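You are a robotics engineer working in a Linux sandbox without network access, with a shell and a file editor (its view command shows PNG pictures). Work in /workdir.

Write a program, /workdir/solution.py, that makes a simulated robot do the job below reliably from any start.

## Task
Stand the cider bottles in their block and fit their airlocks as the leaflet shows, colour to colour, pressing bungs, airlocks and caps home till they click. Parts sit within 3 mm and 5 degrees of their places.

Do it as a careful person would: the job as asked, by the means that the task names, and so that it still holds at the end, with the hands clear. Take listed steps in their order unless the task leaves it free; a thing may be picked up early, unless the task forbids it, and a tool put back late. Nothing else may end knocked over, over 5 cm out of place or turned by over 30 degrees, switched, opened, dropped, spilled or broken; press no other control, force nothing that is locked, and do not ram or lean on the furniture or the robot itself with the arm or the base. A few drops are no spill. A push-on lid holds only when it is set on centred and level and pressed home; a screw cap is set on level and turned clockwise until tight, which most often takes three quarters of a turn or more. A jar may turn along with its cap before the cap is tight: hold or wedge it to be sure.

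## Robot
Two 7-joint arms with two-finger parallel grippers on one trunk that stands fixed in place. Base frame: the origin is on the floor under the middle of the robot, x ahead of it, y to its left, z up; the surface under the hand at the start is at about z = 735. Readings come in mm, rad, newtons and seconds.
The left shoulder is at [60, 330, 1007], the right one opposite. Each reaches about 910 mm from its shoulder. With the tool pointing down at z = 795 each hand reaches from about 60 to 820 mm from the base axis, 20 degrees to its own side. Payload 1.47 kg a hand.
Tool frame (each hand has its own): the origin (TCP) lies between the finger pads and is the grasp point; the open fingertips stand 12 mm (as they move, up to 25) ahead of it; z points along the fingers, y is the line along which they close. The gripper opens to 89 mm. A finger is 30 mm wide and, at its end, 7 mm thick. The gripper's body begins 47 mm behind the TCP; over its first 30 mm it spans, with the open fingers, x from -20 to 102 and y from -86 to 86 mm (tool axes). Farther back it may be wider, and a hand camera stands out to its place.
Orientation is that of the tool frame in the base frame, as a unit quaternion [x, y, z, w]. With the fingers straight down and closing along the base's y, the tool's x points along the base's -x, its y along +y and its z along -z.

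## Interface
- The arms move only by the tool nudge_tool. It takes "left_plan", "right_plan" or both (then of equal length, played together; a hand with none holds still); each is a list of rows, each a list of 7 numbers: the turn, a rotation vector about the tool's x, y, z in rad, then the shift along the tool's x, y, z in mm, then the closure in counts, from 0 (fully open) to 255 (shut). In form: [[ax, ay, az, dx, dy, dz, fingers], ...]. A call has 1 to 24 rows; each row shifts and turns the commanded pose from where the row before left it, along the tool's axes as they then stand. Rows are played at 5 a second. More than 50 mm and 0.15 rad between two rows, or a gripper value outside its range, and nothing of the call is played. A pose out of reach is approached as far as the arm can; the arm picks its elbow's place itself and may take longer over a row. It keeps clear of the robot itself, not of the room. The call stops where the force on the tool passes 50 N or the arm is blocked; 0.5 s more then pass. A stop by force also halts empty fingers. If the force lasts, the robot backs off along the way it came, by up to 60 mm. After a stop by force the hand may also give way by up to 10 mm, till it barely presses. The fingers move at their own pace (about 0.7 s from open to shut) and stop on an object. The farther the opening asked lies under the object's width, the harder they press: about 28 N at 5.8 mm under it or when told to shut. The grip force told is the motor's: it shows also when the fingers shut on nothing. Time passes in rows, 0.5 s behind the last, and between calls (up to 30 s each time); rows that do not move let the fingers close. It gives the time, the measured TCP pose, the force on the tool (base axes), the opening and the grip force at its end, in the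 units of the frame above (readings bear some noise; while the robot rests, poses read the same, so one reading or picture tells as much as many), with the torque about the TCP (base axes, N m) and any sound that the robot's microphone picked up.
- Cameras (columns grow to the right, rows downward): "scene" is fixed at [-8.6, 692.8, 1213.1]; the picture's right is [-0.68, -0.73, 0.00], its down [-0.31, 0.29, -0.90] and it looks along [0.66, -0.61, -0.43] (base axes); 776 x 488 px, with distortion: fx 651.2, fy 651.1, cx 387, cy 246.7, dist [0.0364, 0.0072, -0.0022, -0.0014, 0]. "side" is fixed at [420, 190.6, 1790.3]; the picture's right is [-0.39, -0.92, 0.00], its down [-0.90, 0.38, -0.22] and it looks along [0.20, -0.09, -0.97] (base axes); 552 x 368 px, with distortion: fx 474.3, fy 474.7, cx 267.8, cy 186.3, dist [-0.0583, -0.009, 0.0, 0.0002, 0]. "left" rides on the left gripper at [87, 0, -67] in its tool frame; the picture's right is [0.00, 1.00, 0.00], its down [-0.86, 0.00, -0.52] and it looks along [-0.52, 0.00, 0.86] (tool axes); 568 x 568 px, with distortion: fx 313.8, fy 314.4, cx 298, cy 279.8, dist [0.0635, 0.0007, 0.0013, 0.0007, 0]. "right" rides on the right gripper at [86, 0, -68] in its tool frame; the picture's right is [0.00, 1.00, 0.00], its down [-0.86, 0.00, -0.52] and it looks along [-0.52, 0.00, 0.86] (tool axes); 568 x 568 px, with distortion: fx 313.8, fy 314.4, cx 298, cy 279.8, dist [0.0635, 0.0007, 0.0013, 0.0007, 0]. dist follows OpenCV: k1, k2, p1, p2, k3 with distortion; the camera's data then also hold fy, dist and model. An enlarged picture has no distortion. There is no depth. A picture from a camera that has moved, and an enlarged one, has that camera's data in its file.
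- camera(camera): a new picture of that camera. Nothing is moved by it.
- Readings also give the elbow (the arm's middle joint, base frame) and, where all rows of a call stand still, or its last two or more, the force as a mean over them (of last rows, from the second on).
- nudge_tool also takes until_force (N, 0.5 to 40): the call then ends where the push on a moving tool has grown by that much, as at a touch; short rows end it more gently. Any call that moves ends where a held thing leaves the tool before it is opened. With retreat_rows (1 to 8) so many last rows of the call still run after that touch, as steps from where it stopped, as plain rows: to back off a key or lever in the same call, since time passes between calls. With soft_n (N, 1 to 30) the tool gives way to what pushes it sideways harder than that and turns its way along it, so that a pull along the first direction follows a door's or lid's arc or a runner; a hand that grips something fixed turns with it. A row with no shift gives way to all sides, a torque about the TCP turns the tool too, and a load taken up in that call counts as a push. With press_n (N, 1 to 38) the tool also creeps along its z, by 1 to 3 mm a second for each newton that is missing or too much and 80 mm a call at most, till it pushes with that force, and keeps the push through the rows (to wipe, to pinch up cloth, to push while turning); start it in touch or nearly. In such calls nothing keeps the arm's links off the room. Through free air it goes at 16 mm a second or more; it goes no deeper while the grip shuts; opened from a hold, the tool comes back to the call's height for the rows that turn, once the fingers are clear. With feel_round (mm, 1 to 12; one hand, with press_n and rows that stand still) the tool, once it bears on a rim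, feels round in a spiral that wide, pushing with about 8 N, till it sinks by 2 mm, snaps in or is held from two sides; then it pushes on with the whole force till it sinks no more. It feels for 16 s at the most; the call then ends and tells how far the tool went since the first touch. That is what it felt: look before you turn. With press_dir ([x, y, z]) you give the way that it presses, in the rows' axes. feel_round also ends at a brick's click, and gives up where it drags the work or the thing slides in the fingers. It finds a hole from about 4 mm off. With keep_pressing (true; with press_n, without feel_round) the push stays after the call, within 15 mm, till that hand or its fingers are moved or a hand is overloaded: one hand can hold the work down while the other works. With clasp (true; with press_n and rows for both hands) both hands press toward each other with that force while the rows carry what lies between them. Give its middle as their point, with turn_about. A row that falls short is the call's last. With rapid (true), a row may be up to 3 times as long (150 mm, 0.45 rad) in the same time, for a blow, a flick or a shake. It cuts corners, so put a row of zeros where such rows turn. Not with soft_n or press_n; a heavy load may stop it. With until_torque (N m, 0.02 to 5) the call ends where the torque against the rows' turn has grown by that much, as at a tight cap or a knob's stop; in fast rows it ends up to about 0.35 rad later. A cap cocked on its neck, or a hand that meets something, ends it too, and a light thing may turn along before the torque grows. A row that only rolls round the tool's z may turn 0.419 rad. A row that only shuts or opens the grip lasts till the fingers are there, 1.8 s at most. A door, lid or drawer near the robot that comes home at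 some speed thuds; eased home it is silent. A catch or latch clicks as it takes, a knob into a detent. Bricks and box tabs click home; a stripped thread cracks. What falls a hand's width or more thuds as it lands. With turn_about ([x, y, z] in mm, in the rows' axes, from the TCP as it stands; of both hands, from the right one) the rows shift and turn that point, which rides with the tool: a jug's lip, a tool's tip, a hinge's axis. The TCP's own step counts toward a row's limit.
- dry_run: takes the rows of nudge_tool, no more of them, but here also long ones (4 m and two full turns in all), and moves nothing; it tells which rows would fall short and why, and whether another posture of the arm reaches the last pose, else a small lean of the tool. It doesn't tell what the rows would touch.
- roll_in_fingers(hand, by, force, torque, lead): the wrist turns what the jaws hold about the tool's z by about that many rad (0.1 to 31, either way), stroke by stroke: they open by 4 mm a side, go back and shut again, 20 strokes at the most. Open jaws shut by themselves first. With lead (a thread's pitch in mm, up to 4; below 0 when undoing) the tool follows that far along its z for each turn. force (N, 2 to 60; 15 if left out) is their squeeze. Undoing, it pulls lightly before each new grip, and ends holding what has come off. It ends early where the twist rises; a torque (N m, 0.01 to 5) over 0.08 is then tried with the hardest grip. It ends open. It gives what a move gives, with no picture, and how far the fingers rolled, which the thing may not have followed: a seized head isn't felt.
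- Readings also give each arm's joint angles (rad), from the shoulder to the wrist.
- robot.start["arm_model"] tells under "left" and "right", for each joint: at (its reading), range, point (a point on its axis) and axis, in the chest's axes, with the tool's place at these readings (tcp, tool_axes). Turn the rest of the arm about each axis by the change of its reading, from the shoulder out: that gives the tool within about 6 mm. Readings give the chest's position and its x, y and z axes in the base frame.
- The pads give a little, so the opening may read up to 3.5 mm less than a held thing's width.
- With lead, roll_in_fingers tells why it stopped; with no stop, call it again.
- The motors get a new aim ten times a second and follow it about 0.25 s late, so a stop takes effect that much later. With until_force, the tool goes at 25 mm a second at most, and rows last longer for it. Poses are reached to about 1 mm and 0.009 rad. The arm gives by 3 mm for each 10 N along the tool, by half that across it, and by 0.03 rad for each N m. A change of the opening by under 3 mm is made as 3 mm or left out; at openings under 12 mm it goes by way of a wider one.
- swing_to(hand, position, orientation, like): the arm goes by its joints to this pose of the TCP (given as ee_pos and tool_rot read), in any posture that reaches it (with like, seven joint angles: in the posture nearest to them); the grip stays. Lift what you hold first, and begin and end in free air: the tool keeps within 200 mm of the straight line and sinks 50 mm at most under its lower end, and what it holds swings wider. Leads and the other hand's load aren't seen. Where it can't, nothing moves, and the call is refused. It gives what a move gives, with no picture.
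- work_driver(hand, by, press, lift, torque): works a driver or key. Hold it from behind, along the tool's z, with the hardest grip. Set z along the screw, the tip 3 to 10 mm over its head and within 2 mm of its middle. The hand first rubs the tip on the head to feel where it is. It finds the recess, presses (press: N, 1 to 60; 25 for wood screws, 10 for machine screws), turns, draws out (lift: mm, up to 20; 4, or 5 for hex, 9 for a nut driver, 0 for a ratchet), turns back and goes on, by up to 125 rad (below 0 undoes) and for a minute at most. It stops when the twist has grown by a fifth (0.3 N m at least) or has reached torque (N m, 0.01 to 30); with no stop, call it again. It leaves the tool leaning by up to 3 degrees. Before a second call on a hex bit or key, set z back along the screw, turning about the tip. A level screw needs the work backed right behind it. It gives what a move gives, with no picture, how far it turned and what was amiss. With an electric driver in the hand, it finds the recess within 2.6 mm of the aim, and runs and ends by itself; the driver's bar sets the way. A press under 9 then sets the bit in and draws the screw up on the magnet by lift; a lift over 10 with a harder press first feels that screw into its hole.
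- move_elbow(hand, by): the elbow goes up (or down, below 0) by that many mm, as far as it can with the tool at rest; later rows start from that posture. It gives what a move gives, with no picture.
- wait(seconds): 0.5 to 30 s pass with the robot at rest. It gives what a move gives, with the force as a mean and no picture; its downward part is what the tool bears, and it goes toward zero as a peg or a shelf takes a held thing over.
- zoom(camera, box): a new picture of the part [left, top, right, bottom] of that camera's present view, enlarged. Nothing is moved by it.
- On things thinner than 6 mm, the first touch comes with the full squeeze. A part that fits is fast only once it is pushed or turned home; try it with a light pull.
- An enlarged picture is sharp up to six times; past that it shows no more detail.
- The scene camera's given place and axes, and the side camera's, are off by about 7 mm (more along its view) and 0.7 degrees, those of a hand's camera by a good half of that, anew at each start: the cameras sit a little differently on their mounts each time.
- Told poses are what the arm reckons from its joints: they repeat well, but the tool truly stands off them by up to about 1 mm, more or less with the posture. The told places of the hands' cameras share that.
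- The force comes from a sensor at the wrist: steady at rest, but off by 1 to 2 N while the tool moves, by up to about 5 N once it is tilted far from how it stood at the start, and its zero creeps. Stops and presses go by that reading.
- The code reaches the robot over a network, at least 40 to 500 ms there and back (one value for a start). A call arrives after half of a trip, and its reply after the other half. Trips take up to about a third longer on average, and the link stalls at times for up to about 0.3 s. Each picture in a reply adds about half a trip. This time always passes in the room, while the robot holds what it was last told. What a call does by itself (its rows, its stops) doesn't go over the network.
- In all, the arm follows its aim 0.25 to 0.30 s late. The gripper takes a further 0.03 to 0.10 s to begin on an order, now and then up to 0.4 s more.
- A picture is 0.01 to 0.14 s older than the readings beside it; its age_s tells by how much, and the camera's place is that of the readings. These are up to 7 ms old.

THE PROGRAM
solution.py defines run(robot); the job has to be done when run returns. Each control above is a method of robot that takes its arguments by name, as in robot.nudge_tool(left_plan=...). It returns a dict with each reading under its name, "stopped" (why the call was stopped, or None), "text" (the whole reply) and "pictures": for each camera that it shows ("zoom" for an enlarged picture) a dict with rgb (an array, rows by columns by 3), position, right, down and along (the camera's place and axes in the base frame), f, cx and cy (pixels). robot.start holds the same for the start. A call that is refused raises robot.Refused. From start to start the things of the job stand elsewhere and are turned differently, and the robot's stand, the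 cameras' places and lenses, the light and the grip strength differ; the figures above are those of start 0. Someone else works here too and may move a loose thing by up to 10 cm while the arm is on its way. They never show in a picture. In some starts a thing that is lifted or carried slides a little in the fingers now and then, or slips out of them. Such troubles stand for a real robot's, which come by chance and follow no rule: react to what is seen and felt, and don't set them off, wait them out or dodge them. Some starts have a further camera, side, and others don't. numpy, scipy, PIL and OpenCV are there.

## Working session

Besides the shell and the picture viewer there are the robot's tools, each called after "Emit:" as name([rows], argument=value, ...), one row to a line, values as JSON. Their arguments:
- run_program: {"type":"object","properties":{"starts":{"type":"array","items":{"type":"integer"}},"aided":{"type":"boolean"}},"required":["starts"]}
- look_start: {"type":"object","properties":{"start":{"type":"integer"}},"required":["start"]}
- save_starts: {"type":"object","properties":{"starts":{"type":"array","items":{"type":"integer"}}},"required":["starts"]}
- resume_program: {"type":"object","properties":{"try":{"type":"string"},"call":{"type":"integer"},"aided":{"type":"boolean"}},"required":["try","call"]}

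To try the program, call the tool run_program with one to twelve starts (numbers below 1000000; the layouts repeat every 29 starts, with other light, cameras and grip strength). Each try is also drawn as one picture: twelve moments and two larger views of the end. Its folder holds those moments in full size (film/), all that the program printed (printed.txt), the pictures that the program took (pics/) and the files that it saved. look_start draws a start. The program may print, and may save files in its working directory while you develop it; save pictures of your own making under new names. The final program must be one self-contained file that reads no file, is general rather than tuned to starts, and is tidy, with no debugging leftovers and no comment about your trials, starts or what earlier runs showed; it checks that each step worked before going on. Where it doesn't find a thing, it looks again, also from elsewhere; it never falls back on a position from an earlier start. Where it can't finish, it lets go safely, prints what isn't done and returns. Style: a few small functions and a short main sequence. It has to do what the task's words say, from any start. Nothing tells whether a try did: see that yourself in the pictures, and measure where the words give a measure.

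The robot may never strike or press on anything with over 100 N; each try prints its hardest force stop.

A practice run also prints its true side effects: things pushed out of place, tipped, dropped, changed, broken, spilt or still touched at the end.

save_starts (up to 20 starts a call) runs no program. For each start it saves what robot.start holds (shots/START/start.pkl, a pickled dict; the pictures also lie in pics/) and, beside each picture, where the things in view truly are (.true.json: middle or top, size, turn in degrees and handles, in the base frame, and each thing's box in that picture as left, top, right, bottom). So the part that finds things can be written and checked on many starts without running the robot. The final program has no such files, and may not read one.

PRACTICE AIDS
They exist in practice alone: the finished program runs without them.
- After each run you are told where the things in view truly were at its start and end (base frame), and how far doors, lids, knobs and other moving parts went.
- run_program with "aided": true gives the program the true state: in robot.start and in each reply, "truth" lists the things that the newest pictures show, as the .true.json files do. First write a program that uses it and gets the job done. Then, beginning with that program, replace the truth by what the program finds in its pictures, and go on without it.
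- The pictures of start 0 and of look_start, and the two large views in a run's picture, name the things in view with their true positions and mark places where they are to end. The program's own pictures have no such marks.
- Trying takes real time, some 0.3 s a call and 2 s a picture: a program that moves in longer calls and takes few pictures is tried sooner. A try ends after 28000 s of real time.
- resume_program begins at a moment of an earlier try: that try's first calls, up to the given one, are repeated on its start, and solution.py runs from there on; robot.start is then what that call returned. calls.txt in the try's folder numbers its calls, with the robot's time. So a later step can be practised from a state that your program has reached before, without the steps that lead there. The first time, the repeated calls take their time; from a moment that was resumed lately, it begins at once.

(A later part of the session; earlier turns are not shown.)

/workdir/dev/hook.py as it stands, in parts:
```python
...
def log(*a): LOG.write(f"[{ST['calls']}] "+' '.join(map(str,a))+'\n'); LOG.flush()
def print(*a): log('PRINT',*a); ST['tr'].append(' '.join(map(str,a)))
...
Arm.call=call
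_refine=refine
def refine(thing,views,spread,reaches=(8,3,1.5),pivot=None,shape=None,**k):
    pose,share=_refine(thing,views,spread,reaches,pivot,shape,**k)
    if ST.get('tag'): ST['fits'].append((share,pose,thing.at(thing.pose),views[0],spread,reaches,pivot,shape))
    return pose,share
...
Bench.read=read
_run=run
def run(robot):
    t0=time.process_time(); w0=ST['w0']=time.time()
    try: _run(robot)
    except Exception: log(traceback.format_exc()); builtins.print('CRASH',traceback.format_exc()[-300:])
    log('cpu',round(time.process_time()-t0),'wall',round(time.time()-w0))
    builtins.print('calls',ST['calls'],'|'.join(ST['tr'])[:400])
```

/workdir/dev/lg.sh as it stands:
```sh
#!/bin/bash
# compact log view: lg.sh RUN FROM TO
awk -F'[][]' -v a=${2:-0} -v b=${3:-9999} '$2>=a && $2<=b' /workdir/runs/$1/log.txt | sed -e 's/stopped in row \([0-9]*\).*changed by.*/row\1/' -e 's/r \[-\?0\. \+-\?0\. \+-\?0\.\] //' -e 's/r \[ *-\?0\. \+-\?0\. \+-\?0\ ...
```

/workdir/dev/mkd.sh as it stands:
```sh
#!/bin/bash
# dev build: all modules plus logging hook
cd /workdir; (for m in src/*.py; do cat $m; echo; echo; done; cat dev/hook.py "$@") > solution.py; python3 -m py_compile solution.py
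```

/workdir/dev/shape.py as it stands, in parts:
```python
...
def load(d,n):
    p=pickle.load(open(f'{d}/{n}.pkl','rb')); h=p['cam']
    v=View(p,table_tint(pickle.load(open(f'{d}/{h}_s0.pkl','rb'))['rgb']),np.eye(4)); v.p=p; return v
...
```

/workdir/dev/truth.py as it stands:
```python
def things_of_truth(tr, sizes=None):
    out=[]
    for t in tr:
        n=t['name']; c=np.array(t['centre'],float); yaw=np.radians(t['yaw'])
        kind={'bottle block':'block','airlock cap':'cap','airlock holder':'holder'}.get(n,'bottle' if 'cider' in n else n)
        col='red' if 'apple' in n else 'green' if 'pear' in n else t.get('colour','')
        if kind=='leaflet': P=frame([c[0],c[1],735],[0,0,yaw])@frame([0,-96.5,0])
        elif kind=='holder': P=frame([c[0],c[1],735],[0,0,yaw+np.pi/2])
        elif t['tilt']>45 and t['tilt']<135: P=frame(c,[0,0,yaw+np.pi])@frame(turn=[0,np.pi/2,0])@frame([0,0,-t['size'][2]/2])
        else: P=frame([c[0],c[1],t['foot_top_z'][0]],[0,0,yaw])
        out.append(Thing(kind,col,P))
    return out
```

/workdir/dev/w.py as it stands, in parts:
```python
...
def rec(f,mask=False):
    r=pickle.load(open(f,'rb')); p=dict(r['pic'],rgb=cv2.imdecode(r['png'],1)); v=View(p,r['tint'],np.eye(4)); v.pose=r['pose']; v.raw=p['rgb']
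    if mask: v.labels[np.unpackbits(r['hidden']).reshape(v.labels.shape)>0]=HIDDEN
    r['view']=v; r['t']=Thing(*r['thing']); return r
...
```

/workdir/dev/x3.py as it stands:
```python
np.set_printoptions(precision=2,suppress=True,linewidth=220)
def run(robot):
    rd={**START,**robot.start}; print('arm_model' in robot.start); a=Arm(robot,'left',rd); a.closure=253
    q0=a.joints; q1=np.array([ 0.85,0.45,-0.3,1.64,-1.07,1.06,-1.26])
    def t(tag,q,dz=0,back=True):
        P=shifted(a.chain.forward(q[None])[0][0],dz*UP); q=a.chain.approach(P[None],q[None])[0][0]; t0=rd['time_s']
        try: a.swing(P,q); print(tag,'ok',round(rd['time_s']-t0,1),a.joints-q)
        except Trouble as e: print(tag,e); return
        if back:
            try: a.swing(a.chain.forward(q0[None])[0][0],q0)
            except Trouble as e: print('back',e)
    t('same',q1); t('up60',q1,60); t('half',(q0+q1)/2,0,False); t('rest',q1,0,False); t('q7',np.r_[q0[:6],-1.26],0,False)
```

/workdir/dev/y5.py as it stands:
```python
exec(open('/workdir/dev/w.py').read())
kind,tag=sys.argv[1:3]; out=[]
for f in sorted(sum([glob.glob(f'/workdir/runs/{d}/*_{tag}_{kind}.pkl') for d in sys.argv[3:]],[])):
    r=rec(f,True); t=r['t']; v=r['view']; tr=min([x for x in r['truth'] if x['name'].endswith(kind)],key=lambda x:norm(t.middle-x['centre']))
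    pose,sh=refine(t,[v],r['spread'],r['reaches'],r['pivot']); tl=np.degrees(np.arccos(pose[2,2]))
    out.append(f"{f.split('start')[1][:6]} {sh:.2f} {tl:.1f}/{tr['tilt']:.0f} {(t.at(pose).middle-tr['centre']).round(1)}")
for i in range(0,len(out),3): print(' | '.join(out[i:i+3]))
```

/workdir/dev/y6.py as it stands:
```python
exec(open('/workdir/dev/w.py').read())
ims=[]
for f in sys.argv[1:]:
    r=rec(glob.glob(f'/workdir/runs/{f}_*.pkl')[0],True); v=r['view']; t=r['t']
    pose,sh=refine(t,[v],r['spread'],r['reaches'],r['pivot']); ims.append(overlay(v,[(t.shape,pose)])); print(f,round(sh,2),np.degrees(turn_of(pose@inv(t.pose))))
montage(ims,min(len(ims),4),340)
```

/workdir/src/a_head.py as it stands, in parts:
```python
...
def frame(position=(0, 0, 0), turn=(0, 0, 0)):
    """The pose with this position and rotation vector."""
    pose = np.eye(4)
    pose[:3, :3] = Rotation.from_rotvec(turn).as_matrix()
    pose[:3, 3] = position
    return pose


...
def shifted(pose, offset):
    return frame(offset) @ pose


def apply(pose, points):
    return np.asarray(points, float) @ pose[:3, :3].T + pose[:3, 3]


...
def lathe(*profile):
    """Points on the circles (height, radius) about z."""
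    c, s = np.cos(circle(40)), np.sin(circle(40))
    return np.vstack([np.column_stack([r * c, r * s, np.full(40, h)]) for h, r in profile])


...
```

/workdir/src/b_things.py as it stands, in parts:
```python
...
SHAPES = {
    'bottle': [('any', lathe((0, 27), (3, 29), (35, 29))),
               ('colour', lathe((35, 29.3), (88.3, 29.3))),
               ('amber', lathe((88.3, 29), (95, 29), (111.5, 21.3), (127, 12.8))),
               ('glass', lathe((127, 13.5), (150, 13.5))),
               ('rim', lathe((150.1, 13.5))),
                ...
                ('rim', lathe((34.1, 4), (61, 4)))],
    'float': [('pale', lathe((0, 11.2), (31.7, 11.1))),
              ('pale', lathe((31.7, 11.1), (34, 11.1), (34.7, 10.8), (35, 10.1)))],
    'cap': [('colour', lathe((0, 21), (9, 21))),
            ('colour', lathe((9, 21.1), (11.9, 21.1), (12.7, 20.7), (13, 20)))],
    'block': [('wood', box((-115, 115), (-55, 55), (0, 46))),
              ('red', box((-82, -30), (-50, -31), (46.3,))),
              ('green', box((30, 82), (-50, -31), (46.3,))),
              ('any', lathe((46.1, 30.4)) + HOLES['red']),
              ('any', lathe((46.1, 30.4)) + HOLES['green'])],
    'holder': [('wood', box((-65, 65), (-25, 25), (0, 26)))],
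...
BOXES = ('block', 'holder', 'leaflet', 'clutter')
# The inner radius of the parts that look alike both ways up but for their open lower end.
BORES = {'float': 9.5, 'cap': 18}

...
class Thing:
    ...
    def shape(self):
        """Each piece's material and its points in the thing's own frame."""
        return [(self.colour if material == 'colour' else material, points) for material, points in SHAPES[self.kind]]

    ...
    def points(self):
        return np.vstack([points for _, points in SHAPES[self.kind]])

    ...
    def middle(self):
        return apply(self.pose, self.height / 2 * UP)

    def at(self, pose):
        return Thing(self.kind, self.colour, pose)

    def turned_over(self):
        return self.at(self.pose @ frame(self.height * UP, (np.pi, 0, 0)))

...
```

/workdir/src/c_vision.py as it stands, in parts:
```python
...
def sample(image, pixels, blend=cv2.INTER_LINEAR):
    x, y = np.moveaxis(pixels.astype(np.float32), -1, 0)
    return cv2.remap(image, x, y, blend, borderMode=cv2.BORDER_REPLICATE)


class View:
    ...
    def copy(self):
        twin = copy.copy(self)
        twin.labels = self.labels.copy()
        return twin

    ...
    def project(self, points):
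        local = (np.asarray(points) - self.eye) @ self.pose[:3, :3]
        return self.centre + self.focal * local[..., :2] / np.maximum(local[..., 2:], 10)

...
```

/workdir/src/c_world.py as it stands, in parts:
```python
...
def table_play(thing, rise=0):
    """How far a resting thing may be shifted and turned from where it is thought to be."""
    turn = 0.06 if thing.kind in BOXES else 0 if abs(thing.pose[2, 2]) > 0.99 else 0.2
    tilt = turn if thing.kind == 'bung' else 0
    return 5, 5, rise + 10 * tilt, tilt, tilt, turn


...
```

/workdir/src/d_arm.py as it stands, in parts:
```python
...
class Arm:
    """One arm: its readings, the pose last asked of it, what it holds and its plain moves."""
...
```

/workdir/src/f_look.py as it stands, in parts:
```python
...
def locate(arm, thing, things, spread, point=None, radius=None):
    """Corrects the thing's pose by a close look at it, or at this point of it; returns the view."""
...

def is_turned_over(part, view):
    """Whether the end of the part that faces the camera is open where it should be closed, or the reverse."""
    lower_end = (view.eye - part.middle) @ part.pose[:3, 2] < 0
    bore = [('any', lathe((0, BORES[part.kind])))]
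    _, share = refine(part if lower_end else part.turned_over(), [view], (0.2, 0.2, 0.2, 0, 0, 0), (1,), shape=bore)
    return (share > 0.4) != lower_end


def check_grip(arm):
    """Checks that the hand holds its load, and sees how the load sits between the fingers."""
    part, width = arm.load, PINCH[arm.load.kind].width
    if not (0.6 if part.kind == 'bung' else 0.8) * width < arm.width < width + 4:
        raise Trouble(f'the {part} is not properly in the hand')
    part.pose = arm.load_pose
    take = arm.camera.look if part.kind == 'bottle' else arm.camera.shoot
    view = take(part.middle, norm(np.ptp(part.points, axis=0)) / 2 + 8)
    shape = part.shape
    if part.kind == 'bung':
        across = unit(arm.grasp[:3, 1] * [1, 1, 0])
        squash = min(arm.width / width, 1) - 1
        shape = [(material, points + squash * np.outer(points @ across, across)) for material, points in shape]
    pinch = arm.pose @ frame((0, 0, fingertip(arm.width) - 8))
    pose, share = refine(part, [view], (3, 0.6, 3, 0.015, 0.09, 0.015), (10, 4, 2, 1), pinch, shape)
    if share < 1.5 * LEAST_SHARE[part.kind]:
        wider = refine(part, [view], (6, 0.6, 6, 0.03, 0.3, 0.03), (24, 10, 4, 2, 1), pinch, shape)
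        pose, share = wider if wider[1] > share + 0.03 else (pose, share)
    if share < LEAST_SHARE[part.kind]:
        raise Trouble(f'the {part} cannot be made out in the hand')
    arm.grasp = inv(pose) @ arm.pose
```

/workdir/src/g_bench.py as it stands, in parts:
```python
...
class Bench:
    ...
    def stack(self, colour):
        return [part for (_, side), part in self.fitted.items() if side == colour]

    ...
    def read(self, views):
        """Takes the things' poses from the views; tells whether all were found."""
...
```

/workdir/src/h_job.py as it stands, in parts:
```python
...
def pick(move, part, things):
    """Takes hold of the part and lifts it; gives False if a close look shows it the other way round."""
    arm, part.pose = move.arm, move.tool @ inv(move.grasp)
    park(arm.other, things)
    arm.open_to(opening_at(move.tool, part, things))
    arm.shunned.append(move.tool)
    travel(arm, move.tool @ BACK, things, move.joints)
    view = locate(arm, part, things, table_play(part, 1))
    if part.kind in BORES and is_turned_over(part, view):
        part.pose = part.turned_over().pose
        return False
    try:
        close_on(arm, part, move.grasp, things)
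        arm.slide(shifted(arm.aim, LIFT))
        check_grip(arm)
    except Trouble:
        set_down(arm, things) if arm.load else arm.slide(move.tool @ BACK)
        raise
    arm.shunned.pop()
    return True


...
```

```bash
cd /workdir; for s in 5 14; do W=150 dev/lg.sh 016_start$s 33 | grep -v -E " cal |uf4"; done; grep -n arm_model dev/x3.py dev/base.py | cut -c1-250
```

```text
[38] loc red cap d [-0.2 -0.9 0.5] sh0.55 n9 w52.6 err[-1.3 1.3 1. ] tilt0/0
[38] bore red cap sh0.04
[41] loc red cap d [ 0.2 -0.2 0.6] sh0.92 n1 w52.6 err[-1.1 1.1 1.6] tilt0/0
[44] grip red cap d [-0.2 0. 0.1] r [-0. 2.6 -0. ] sh0.88 n1 w42.9 err[-0.8 1.1 0.3] tilt3/0
[50] grip red cap d [-0.3 0.5 1. ] r [-0.1 -1.2 -0.2] sh0.74 n1 w42.9 err[-0.3 1.1 -0.6] tilt91/93
[52] let_go red cap at [ 493.7 -119.8 756.1] tilt 90.0
[55] loc red cap d [0.4 4.4 0.6] r [ 0. 0. -0.5] sh0.78 n1 w51.5 err[0.6 0.6 0.7] tilt90/90
[55] == pick red cap [ 500.6 -115.4 756.7] left cost 4.3 phi 120 relay
[61] loc red cap d [ 0.8 -0. -0.4] r [ 0. -0. 0.5] sh0.71 n1 w52.3 err[1.4 0.5 0.3] tilt90/90
[61] bore red cap sh0.66
[64] loc red cap d [ 0.3 0. -0.3] r [ 0. -0. -0.1] sh0.87 n1 w52.3 err[ 1.7 0.6 -0. ] tilt90/90
[67] grip red cap d [-2.2 -0.6 -1.1] r [0. 1. 0.2] sh0.84 n1 w42.1 err[1.2 0.7 0.1] tilt91/90
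[75] grip red cap d [-9.9 0.4 10.1] r [-0.1 1.1 -0.3] sh0.92 n2 w42.1 err[ 3.1 3.1 -15. ] tilt179/179
[77] let_go red cap at [ 500. -119.6 741.9] tilt 179.9
[80] loc red cap d [-1.6 -2.6 0.2] sh0.52 n9 w51.9 err[1.5 0.8 0.8] tilt180/180
[80] == pick float [ 529.9 -352.8 752.5] left cost 2.7 phi -60 relay
[86] loc float d [ 2.4 -0.4 -0.2] sh0.77 n1 w32.0 err[1.3 1.8 0.3] tilt0/0
[86] bore float sh0.09
[89] loc float d [ 0.2 -0.4 -0.2] sh0.71 n1 w32.0 err[1.5 1.4 0.1] tilt0/0
[92] grip float d [ 0.8 -0.6 0.1] r [0.2 0.1 0.1] sh0.75 n1 w22.2 err[ 1.3 0.9 -0.6] tilt0/0
[98] grip float d [-1.2 0.4 -0.3] r [-0. 0.1 0.1] sh0.88 n1 w22.2 err[1.2 0.2 0.7] tilt90/90
[100] let_go float at [ 417.1 -180.3 749.3] tilt 90.0
[103] loc float d [ 4.1 -0.9 -0.1] r [-0. 0. -1.1] sh0.84 n1 w27.3 err[1.7 0.8 0.1] tilt90/90
[103] no way float 180
[103] == pick green cap [ 649.9 -212. 741.5] left cost 3.6 phi -60 relay
[109] loc green cap d [ 1.8 -0.9 -0.3] sh0.82 n1 w52.3 err[0.8 2.1 0.2] tilt0/0
[109] bore green cap sh0.01
[112] PRINT the hand met something on its way to the green cap
[112] == pick float [409.9 -81.7 752.5] left cost 2.9 phi -60 relay
[118] loc float d [ 0.8 -1.6 0.5] sh0.71 n1 w32.4 err[ 0.7 -0.3 1. ] tilt0/0
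[118] bore float sh0.08
[121] loc float d [0.5 0.6 0. ] sh0.78 n1 w32.4 err[1.2 0.3 1. ] tilt0/0
[124] grip float d [ 0.5 0.6 -0.2] r [0.1 0.7 0.3] sh0.80 n1 w22.2 err[1.1 0.1 0.5] tilt1/0
[130] grip float d [ 0.1 -0.6 0.3] r [0.3 0.2 0.3] sh0.83 n1 w22.2 err[1.3 0.5 0.6] tilt90/90
[132] let_go float at [363. -80.5 747.2] tilt 89.8
[135] loc float d [-0.5 2.3 -0.1] r [-0. 0. -1.9] sh0.80 n1 w27.3 err[1. 0.9 0.1] tilt90/90
[135] == pick red bung [448.7 216. 750.1] left cost 2.7 phi 30 relay
[140] loc red bung d [-0.1 -0.7 -0.2] sh0.85 n1 w38.2 err[ 0.6 0.3 -0.1] tilt0/0
[143] loc red bung d [-0.3 -0.1 -0.1] sh0.85 n1 w38.2 err[ 0.3 0.2 -0.2] tilt0/0
[146] grip red bung d [0.2 0.4 0.4] r [-0. -0.5 -0.2] sh0.72 n1 w20.3 err[ 0.7 0.8 -0.4] tilt1/0
[152] grip red bung d [ 0.1 -1.5 -0. ] r [0.1 0.4 0.5] sh0.73 n1 w20.3 err[ 1.1 0.4 -0.6] tilt90/90
[154] let_go red bung at [460.3 224.5 749.5] tilt 90.0
[157] loc red bung d [ 2.3 -0.4 -1.1] r [0. 1. 0.1] sh0.82 n1 w37.8 err[ 0.7 0.2 -1.1] tilt90/90
[157] no way red bung 180
[159] MESSED
[181] survey 8 True block [527. 55. 758.]; leaflet [842. -38. 868.]; red bottle [709. 178. 810.]; green bottle [ 753. -188. 810.]; holder [ 642. -308.
[181] cpu 70 wall 508
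[35] loc red cap d [ 1.7 -1.8 0.1] sh0.66 n1 w52.8 err[0.9 0.3 0.6] tilt0/0
[35] bore red cap sh0.03
[38] loc red cap d [-0.1 -0.3 0.1] sh0.89 n1 w52.8 err[0.7 0.1 0.7] tilt0/0
[41] grip red cap d [ 0.1 -0.1 0.4] r [-0. 0.6 0. ] sh0.90 n1 w42.8 err[0. 0.2 0.3] tilt1/0
[47] grip red cap d [-0.3 0.2 0.4] r [-0. -0.4 -0.1] sh0.79 n1 w42.5 err[ 0.5 0.5 -0.1] tilt90/91
[49] let_go red cap at [419.9 -46. 756.2] tilt 89.9
[52] loc red cap d [-1.1 0.9 -0.1] r [-0. -0. 0.6] sh0.07 n9 w52.5 err[ -5.2 -27.7 15. ] tilt90/180
[52] == pick red cap [419.9 -39.5 756.1] right cost 4.2 phi 120 relay
[58] loc red cap d [ 8. -24.5 -1.7] r [ 0. -0. -1.6] sh0.28 n9 w52.5 err[ 3.9 -53. 13.4] tilt90/180
[58] PRINT the red cap is not where it was expected
[58] == pick float [418.5 153.1 752.5] right cost 2.5 phi -60 relay
[64] loc float d [ 0.8 -1.6 0.3] sh0.86 n1 w32.5 err[0.3 0.5 0.8] tilt0/0
[64] bore float sh0.11
[67] loc float d [-0.2 0.1 0.4] sh0.88 n1 w32.5 err[0.1 0.5 1.2] tilt0/0
[70] grip float d [ 0.2 0.4 -0.4] r [-0.1 0.4 -0. ] sh0.80 n1 w22.5 err[ 0. -0.2 0.8] tilt0/0
[76] grip float d [-0.3 -0.4 0.5] r [ 0.2 -0.1 0.2] sh0.90 n1 w22.5 err[0.6 1. 0.1] tilt90/90
[78] let_go float at [380.4 62.4 748.2] tilt 90.1
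[81] loc float d [-2.3 -0.3 -0.2] r [-0. -0. -0.9] sh0.86 n1 w32.5 err[ 0.2 0.5 -0. ] tilt90/90
[81] == pick float [378.2 79.5 746. ] right cost 13.6 phi -150 relay
[87] loc float d [-0.1 -0.5 0.3] r [ 0. 0. -0.2] sh0.76 n1 w32.5 err[0.1 0. 0.2] tilt90/90
[87] bore float sh0.62
[90] loc float d [-0.2 0.2 -0.1] r [ 0. 0. -0.1] sh0.82 n1 w32.5 err[-0.1 0.2 0.1] tilt90/90
[93] grip float d [-0.1 0.4 -0.8] r [-0. 5.9 -0.2] sh0.81 n1 w22.8 err[ 0.4 -0.6 -0.1] tilt84/90
[99] grip float d [ 0.7 -0. 1.1] r [-0. -1.4 0.1] sh0.86 n1 w22.8 err[-0.1 0.1 -0.4] tilt179/175
[101] let_go float at [ 379.9 -219.5 770.2] tilt 179.9
[104] loc float d [0.1 0.5 0.3] sh0.74 n1 w32.8 err[2. 0.9 0.9] tilt180/180
[104] == pick green cap [525.2 -40.7 741.5] right cost 4.8 phi -60 relay
[110] loc green cap d [-0.4 -0.2 0.3] sh0.72 n1 w52.0 err[-0.2 0.1 0.8] tilt0/0
[110] bore green cap sh0.05
[113] loc green cap d [ 0. 0. -0.1] sh0.85 n1 w52.0 err[-0.2 0.1 0.7] tilt0/0
[116] grip green cap d [0.3 0.2 0.4] r [ 0. 1.5 -0. ] sh0.92 n1 w42.0 err[0.5 0.2 0.3] tilt2/0
[122] grip green cap d [-0.5 -0.4 1.2] r [-0. 0.6 0.1] sh0.81 n1 w42.0 err[-0.1 -0.2 -0.4] tilt89/92
[124] let_go green cap at [379.5 73.1 756.1] tilt 90.0
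[127] loc green cap d [-1.2 0.5 0.6] r [-0. 0. 0.6] sh0.91 n1 w52.0 err[ 0.3 0.1 -0.3] tilt90/90
[127] no way float 90
[127] == pick red bung [473.5 42.1 750.1] right cost 3.0 phi 30 relay
[132] loc red bung d [ 0.1 -1.5 -0.4] sh0.85 n1 w38.0 err[-0.4 -0.4 -0.3] tilt0/0
[135] loc red bung d [ 0.4 -0.2 0.1] sh0.90 n1 w38.0 err[ 0. -0.6 -0.3] tilt0/0
[138] grip red bung d [-0.2 0.1 0.5] r [ 0.3 0.2 -0.1] sh0.78 n1 w21.5 err[ 0.1 -0.2 -0.2] tilt0/1
[144] grip red bung d [-0. -0.4 -0.2] r [0.3 0.1 0. ] sh0.74 n1 w21.5 err[ 0.2 -0.3 -0.3] tilt90/90
[146] let_go red bung at [ 479.7 -104.7 748.7] tilt 89.9
[149] loc red bung d [ 5.4 -0.4 -0.5] r [ 0.2 2.7 -0.4] sh0.87 n1 w38.5 err[ 1.1 -0.3 -0.5] tilt90/90
[149] no way red bung 180
[151] MESSED
[172] survey 8 True block [635. 40. 758.]; leaflet [856. 46. 868.]; red bottle [623. 214. 810.]; green bottle [751. -3. 810.]; holder [644. 341. 748.]
[172] cpu 73 wall 481
dev/x3.py:3:    rd={**START,**robot.start}; print('arm_model' in robot.start); a=Arm(robot,'left',rd); a.closure=253
dev/base.py:37:        p=dict(p); p['state']={k:v for k,v in s.st.items() if k not in('pictures','text','arm_model')}; p['cam']=cam; p['box']=box; p['truth']=r.get('truth')
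```

```bash
cd /workdir; dev/lg.sh 016_start5 110 112; python3 dev/y6.py 016_start5/{061,075,080,038} 016_start14/{087,099,104,093}; grep "^\[1[78].\] survey" runs/016_start*/log.txt | cut -c230-
```

```text
[112] PRINT the hand met something on its way to the green cap
[112] == pick float [409.9 -81.7 752.5] left cost 2.9 phi -60 relay
016_start5/061 0.71 [ 0.   -0.    0.52]
016_start5/075 0.59 [-0.68  0.42  0.02]
016_start5/080 0.51 [ 0. -0. -0.]
016_start5/038 0.55 [ 0.  0. -0.]
016_start14/087 0.76 [ 0.    0.   -0.17]
016_start14/099 0.86 [-0.74  1.18 -0.02]
016_start14/104 0.74 [ 0. -0.  0.]
016_start14/093 0.81 [ 5.92 -0.32  0.07]
. 752.]; green airlock [ 732. -314.  752.]; red cap [426. -10. 742.]; green cap [378.  80. 756.]; red bung [ 486. -120.  748.]; green bung [ 698. -158.  750.]; float [ 378. -220.  752.]; float [720.  84. 752.]
20. 752.]; green airlock [ 762. -407.  752.]; red cap [ 497. -119.  742.]; green cap [ 650. -212.  742.]; red bung [462. 240. 748.]; green bung [712. -85. 750.]; float [ 402. -180.  747.]; float [378. -77. 746.]
```

View /workdir/m.png

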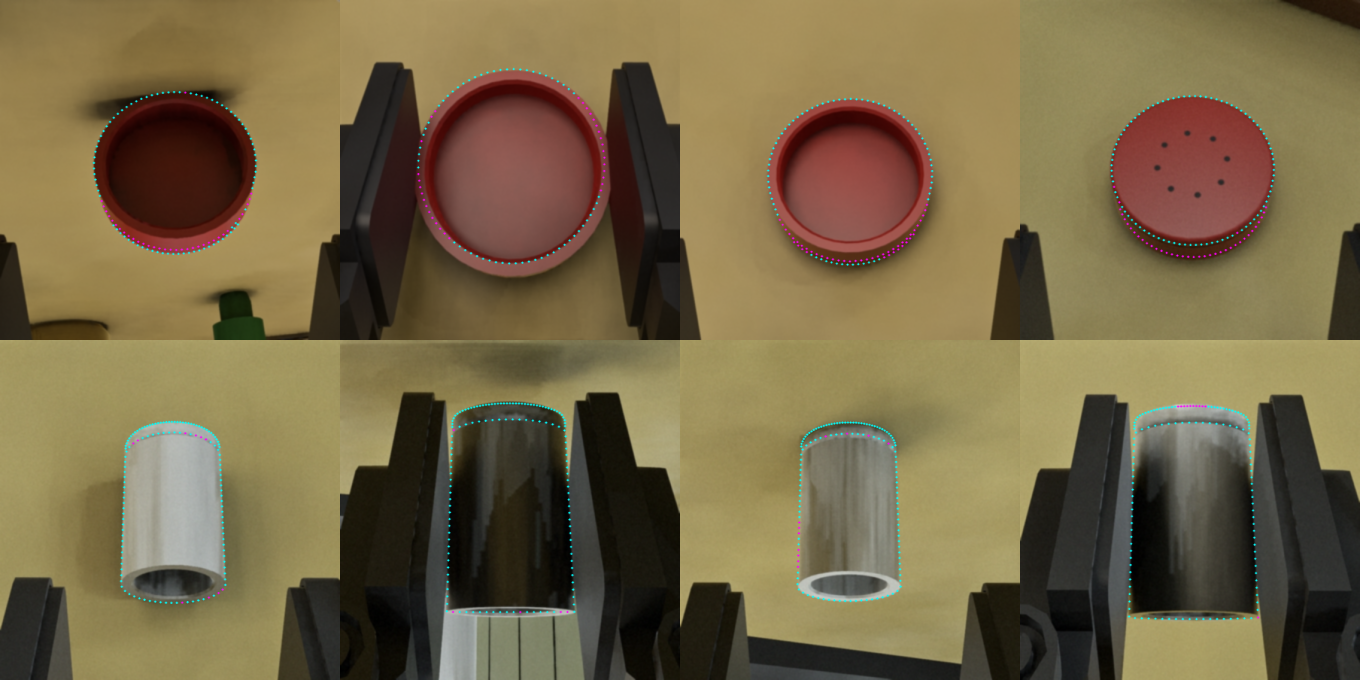

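```bash
cd /workdir; sed -n '108,114p' runs/016_start5/calls.txt | cut -c1-400; ls runs/016_start5 | grep -v -E "jpg|pkl"; cat > dev/y7.py <<'E'
exec(open('/workdir/dev/w.py').read())
from scipy.signal import find_peaks
for f in sys.argv[1:]:
    r=rec(glob.glob(f'/workdir/runs/{f}_*.pkl')[0],True); v=r['view']; t=r['t'].at(r['result']); R=t.points[0,0]
    pose,sh=refine(t,[v],(1,1,1,0,0,0),(2,1),shape=[('any',lathe((0,R)))])
    rs=np.arange(.6*R,1.1*R,.05); pts=np.stack([lathe((0,x)) for x in rs],1)
    p=np.sqrt(norm(np.gradient(sample(v.rgb,v.project(apply(pose,pts))),axis=1),axis=2)).mean(0); k,_=find_peaks(p,prominence=.1)
    print(f,round(sh,2),[(round(float(rs[i]),2),round(float(p[i]),2)) for i in k])
E
python3 dev/y7.py 016_start5/{061,064,067,080} 016_start14/{087,104}
```

```text
108 197.6 s swing_to
109 197.9 s zoom
110 199.3 s nudge_tool
111 202.6 s nudge_tool
112 204.4 s nudge_tool
113 207.3 s nudge_tool
114 209.0 s swing_to
calls.txt
film
film.png
log.txt
pics
printed.txt
solution.py
016_start5/061 0.93 [(17.75, 1.11), (18.8, 1.43), (21.0, 3.07)]
016_start5/064 0.94 [(17.75, 1.05), (18.85, 1.27), (21.0, 3.66)]
016_start5/067 0.85 [(17.85, 1.57), (18.8, 1.23), (21.0, 3.58), (22.45, 0.74)]
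016_start5/080 0.84 [(17.95, 1.72), (18.75, 2.95), (20.95, 2.54)]
016_start14/087 0.73 [(8.82, 2.09), (11.22, 1.81)]
016_start14/104 0.94 [(8.82, 2.31), (11.12, 2.66)]
```

```bash
cd /workdir; python3 - <<'E'
s=open('src/b_things.py').read()
a=s.index("    'float': [('pale'"); b=s.index("    'block': [")
s=s[:a]+"""    'float': [('pale', lathe((0, 11.2), (31.7, 11.1))),
              ('pale', lathe((31.7, 11.1), (34, 11.1), (34.7, 10.8), (35, 10.1))),
              ('pale', lathe((-0.1, 11.2))),
              ('pale', lathe((-0.2, 8.8)))],
    'cap': [('colour', lathe((0, 21), (9, 21))),
            ('colour', lathe((9, 21.1), (11.9, 21.1), (12.7, 20.7), (13, 20))),
            ('colour', lathe((-0.1, 21))),
            ('colour', lathe((-0.2, 18.8)))],
"""+s[b:]
s=s.replace("""# The inner radius of the parts that look alike both ways up but for their open lower end.
BORES = {'float': 9.5, 'cap': 18}""","""# These look alike both ways up but for the bore in their lower end, which is their last piece.
CUPS = ('float', 'cap')""")
open('src/b_things.py','w').write(s)
s=open('src/e_plan.py').read().replace('BORES','CUPS'); open('src/e_plan.py','w').write(s)
s=open('src/f_look.py').read()
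a=s.index('def is_turned_over'); b=s.index('def check_grip')
s=s[:a]+'''def is_turned_over(part, view):
    """Whether the end of the part that faces the camera is open where it should be closed, or the reverse."""
    lower_end = (view.eye - part.middle) @ part.pose[:3, 2] < 0
    opened = part if lower_end else part.turned_over()
    opened.pose, _ = refine(opened, [view], (1, 1, 1, 0, 0, 0), (2, 1), shape=part.shape[-2:-1])
    _, share = refine(opened, [view], (0.1, 0.1, 0.1, 0, 0, 0), (1,), shape=part.shape[-1:])
    return (share > 0.4) != lower_end


def inspect(arm, part, things):
    """Corrects a loose part's pose by a close look; tells whether it is the way round that it was thought."""
    axis = part.pose[:3, 2].copy()
    try:
        view = locate(arm, part, things, table_play(part, 1))
    except Trouble:
        if part.kind not in CUPS:
            raise
        part.pose = part.turned_over().pose
        view = locate(arm, part, things, table_play(part, 1))
    if part.kind in CUPS and is_turned_over(part, view):
        part.pose = part.turned_over().pose
    return axis @ part.pose[:3, 2] > 0


'''+s[b:]
s=s.replace("opened = part if lower_end else part.turned_over()","opened = part.at(part.pose) if lower_end else part.turned_over()")
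open('src/f_look.py','w').write(s)
s=open('src/h_job.py').read()
s=s.replace("""    view = locate(arm, part, things, table_play(part, 1))
    if part.kind in BORES and is_turned_over(part, view):
        part.pose = part.turned_over().pose
        return False
""","""    if not inspect(arm, part, things):
        return False
""")
open('src/h_job.py','w').write(s)
s=open('dev/hook.py').read()
s=s.replace("_refine=refine\n","""_slide=Arm.slide
def slide(self,target,*a,**k):
    ok=_slide(self,target,*a,**k)
    if not ok and not self.readings['stopped']: log('   SHORT',(self.pose-target)[:3,3],self.joints,self.readings['text'][:300].replace('\\n',' '))
    return ok
Arm.slide=slide
_refine=refine
""")
open('dev/hook.py','w').write(s)
E
cat > dev/y8.py <<'E'
exec(open('/workdir/dev/w.py').read())
# bore test and shares both ways round on recorded first looks
_r=refine; SH=[]
def refine(*a,**k):
    o=_r(*a,**k); SH.append(o[1]); return o
for kind in CUPS:
  out=[]
  for f in sorted(sum([glob.glob(f'/workdir/runs/{d}/*_loc_{kind}.pkl') for d in sys.argv[1:]],[])):
    r=rec(f,True); t=r['t'].at(r['result']); v=r['view']; tr=min([x for x in r['truth'] if x['name'].endswith(kind)],key=lambda x:norm(t.middle-x['centre']))
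    if t.middle[2]>800 or norm(t.middle-tr['centre'])>6 or norm(v.eye-t.middle)<140: continue
    o=f"{f.split('start')[1][:6]} t{tr['tilt']:.0f}"
    for u in (t,t.turned_over()):
        pose,sh=_r(u,[v],table_play(u,1)); fl=is_turned_over(u.at(pose),v); o+=f" {sh:.2f} b{SH[-1]:.2f}{'F' if fl else '-'}"
    out.append(o)
  for i in range(0,len(out),3): print(' | '.join(out[i:i+3]))
E
python3 dev/y8.py '015*' '016*'; python3 dev/y5.py cap grip '016*' 2>/dev/null;  python3 dev/y5.py float grip '016*' 2>/dev/null
```

```text
0/247_ t0 0.93 b0.01- 0.47 b0.01F | 0/250_ t0 0.76 b0.07- 0.48 b0.07F | 0/328_ t0 0.75 b0.02- 0.36 b0.03F
0/354_ t0 0.73 b0.02- 0.39 b0.02F | 14/187 t0 0.88 b0.04- 0.51 b0.04F | 14/212 t0 0.85 b0.04- 0.54 b0.04F
3/190_ t0 0.82 b0.04- 0.49 b0.05F | 3/217_ t0 0.81 b0.03- 0.51 b0.03F | 5/186_ t0 0.77 b0.05- 0.44 b0.07F
5/210_ t0 0.76 b0.04- 0.47 b0.04F | 14/064 t0 0.86 b0.04- 0.51 b0.05F | 14/081 t90 0.86 b0.21- 0.57 b0.22F
14/087 t90 0.79 b0.83- 0.61 b0.83F | 14/104 t180 0.80 b0.83- 0.63 b0.83F | 5/086_ t0 0.78 b0.02- 0.46 b0.04F
5/103_ t90 0.84 b0.15- 0.52 b0.15F | 5/118_ t0 0.73 b0.01- 0.42 b0.05F | 5/135_ t90 0.80 b0.16- 0.52 b0.15F
0/037_ t0 0.89 b0.04- 0.47 b0.04F | 0/378_ t0 0.72 b0.04- 0.41 b0.17F | 0/408_ t0 0.68 b0.03- 0.39 b0.03F
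14/236 t0 0.77 b0.03- 0.38 b0.04F | 14/270 t0 0.83 b0.07- 0.43 b0.07F | 3/241_ t0 0.70 b0.04- 0.34 b0.05F
3/275_ t0 0.73 b0.05- 0.44 b0.05F | 5/231_ t0 0.70 b0.07- 0.37 b0.08F | 5/281_ t0 0.77 b0.10- 0.43 b0.19F
14/035 t0 0.66 b0.04- 0.31 b0.03F | 14/110 t0 0.74 b0.06- 0.42 b0.06F | 14/127 t90 0.90 b0.09- 0.52 b0.13F
5/038_ t0 0.44 b0.04- 0.35 b0.06F | 5/055_ t90 0.77 b0.07- 0.41 b0.07F | 5/061_ t90 0.71 b0.61- 0.71 b0.61F
5/080_ t180 0.72 b0.92- 0.62 b0.93F | 5/109_ t0 0.81 b0.06- 0.45 b0.08F
14/041 0.90 0.6/0 [0.  0.2 0.3] | 14/047 0.79 90.3/91 [ 0.5  0.5 -0.1] | 14/116 0.92 1.5/0 [0.5 0.2 0.3]
14/122 0.81 89.5/92 [-0.1 -0.2 -0.4] | 5/044_ 0.88 2.5/0 [-0.8  1.1  0.3] | 5/050_ 0.74 91.0/93 [-0.3  1.1 -0.6]
5/067_ 0.66 89.4/90 [0.8 0.7 0.3] | 5/075_ 0.46 171.1/179 [ 2.2  1.8 -2.5]
14/070 0.80 0.4/0 [ 0.  -0.2  0.8] | 14/076 0.90 90.0/90 [0.6 1.  0.1] | 14/093 0.86 87.3/90 [ 0.4  0.1 -1.7]
14/099 0.88 178.9/175 [-0.9 -0.4 -0.9] | 5/092_ 0.75 0.4/0 [ 1.3  0.9 -0.6] | 5/098_ 0.88 90.1/90 [1.2 0.2 0.7]
5/124_ 0.80 0.8/0 [1.1 0.1 0.5] | 5/130_ 0.83 89.8/90 [1.3 0.5 0.6]
```

```bash
cd /workdir; cat > dev/y9.py <<'E'
exec(open('/workdir/dev/w.py').read())
kind=sys.argv[1]; R=[]
for f in sorted(glob.glob(f'/workdir/runs/01[56]*/*_{kind}.pkl')):
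    r=rec(f,True); t=r['t']; tr=min([x for x in r['truth'] if x['name'].endswith(kind)],key=lambda x:norm(t.middle-x['centre']))
    if norm(t.middle-tr['centre'])<6 and abs(np.degrees(np.arccos(min(1,t.pose[2,2])))-tr['tilt'])<10: R.append((f,r,tr))
base=SHAPES[kind]; H=base[1][1][:,2].max(); rr=base[0][1][0,0]
for name,extra in (('none',[]),('a',[(H+.1,rr-.9)]),('b',[(H+.1,rr-.5)]),('c',[(H+.1,rr-1.4)])):
    SHAPES[kind]=base[:2]+[(base[0][0],lathe(e)) for e in extra]+base[2:]; S=[];E=[];P=[]
    rng=np.random.default_rng(0)
    for f,r,tr in R:
        t=r['t']; ps=[]
        for k in range(3):
            u=t.at(shifted(t.pose,rng.normal(size=3)*[1,1,.3]*(k>0)))
            if k and r['pivot'] is not None: u=t.at(r['pivot']@frame(rng.normal(size=3)*[1.5,.3,1.5],(0,rng.normal()*.05,0))@inv(r['pivot'])@t.pose)
            pose,sh=refine(u,[r['view']],r['spread'],r['reaches'],r['pivot']); S.append(sh); ps.append(t.at(pose).middle)
            if r['pivot'] is not None: E.append(abs(np.degrees(np.arccos(min(1,pose[2,2])))-tr['tilt']))
        P.append(norm(np.ptp(ps,axis=0)))
    print(name,len(R),'share',np.percentile(S,[0,5,25,50]),'tilt err',np.percentile(E,[50,75,90,97,100]),'spread',np.percentile(P,[50,75,90,100]),flush=True)
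E
export OMP_NUM_THREADS=1; python3 dev/y9.py cap > /tmp/a.txt & python3 dev/y9.py float; wait; cat /tmp/a.txt
```

```text
none 64 share [0.61 0.67 0.77 0.82] tilt err [0.41 0.89 1.81 5.15 7.01] spread [0.17 0.4  1.24 1.74]
a 64 share [0.42 0.54 0.63 0.71] tilt err [0.69 1.47 4.67 5.25 7.82] spread [0.25 0.64 1.37 5.61]
b 64 share [0.53 0.6  0.67 0.72] tilt err [0.7  1.26 5.35 5.68 5.71] spread [0.23 0.67 1.45 4.27]
c 64 share [0.46 0.5  0.58 0.66] tilt err [ 0.86  1.7   2.72  5.42 10.19] spread [0.17 0.3  1.11 6.99]
none 73 share [0.43 0.66 0.73 0.77] tilt err [ 0.56  1.    2.01  2.62 10.23] spread [0.12 0.27 0.53 3.48]
a 73 share [0.43 0.55 0.62 0.69] tilt err [ 0.59  0.99  3.23  5.74 10.23] spread [0.11 0.18 0.31 3.01]
b 73 share [0.43 0.6  0.68 0.71] tilt err [ 0.63  1.81  5.4   7.52 10.23] spread [0.12 0.21 0.46 4.08]
c 73 share [0.4  0.46 0.52 0.58] tilt err [ 0.94  1.75  3.26  7.5  10.23] spread [0.15 0.29 0.48 1.94]
```

```bash
cd /workdir; head -5 dev/x3.py | cut -c1-300; head -3 runs/012_start23/printed.txt | cut -c1-200; grep -n "^START" runs/012_start23/solution.py | cut -c1-200; sed -n '157,161p' runs/016_start5/calls.txt; sed -n '149,153p' runs/016_start14/calls.txt
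```

```text
np.set_printoptions(precision=2,suppress=True,linewidth=220)
def run(robot):
    rd={**START,**robot.start}; print('arm_model' in robot.start); a=Arm(robot,'left',rd); a.closure=253
    q0=a.joints; q1=np.array([ 0.85,0.45,-0.3,1.64,-1.07,1.06,-1.26])
    def t(tag,q,dz=0,back=True):
== red bottle left 0.4 phi 15.0  0.9s
   truth [491.0, 145.0, 810.0] 168.0 0 [735.0, 885.0] want [491. 145. 810.]
  shut F=[0.3 0.4 0.3] w=26.4 g=27.7 
157 275.7 s zoom
158 278.9 s swing_to
159 281.2 s swing_to
160 283.6 s swing_to
161 285.1 s nudge_tool
149 253.5 s zoom
150 256.5 s swing_to
151 258.8 s swing_to
152 261.1 s swing_to
153 261.4 s camera
```

```bash
cd /workdir; python3 - <<'E'
import pickle
m=pickle.load(open('shots/0/start.pkl','rb'))['arm_model']
s=open('dev/hook.py').read()
s=s.replace("_run=run\n",f"MODEL={m!r}\n_run=run\n")
s=s.replace("    t0=time.process_time();","""    if 'left' not in robot.start.get('pictures',{}):
        robot.start.setdefault('arm_model',MODEL); robot.start['pictures']={h:robot.camera(camera=h)['pictures'][h] for h in('left','right')}
    t0=time.process_time();""")
open('dev/hook.py','w').write(s)
E
dev/mkd.sh; grep -c "array" dev/hook.py
```

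```text
0
```

Emit:
resume_program(try="016_start14", call=151, aided=true)

```text
start 14: the program ran to its end; ended at 1000 s after 426 calls; force stops 0; side effects: none; picture: runs/017_start14/film.png
truly, at the start (base frame, mm): bottle block middle [634.0, 40.0, 758.0], turned -90.0 degrees; apple cider bottle middle [622.0, 213.0, 810.0], turned 141.0 degrees; float middle [419.0, 151.0, 752.0], turned -167.0 degrees; pear cider bottle middle [750.0, -3.0, 810.0], turned 79.0 degrees; float middle [720.0, 83.0, 752.0], turned 51.0 degrees; bung middle [474.0, 41.0, 750.0], turned 76.0 degrees; airlock middle [524.0, 166.0, 753.0], turned 56.0 degrees; airlock cap middle [355.0, 222.0, 741.0], turned -87.0 degrees; bung middle [696.0, -158.0, 750.0], turned -66.0 degrees; airlock middle [731.0, -313.0, 753.0], turned -170.0 degrees; airlock cap middle [525.0, -41.0, 741.0], turned -54.0 degrees; airlock holder middle [644.0, 340.0, 748.0], turned -90.0 degrees
truly, at the end (base frame, mm): bottle block middle [634.0, 40.0, 758.0], turned -90.0 degrees; apple cider bottle middle [640.0, 96.0, 822.0], turned 51.0 degrees; float middle [642.0, -17.0, 942.0], turned -153.0 degrees; pear cider bottle middle [640.0, -17.0, 822.0], turned 110.0 degrees; float middle [641.0, 95.0, 942.0], turned 121.0 degrees; bung middle [640.0, 96.0, 896.0], turned 75.0 degrees; airlock middle [640.0, 96.0, 928.0], turned 142.0 degrees; airlock cap middle [640.0, 96.0, 963.0], turned 38.0 degrees; bung middle [640.0, -17.0, 896.0], turned 132.0 degrees; airlock middle [640.0, -17.0, 928.0], turned -133.0 degrees; airlock cap middle [640.0, -17.0, 963.0], turned -111.0 degrees
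calls 424 Trouble: the red cap is not where it was expected.
```

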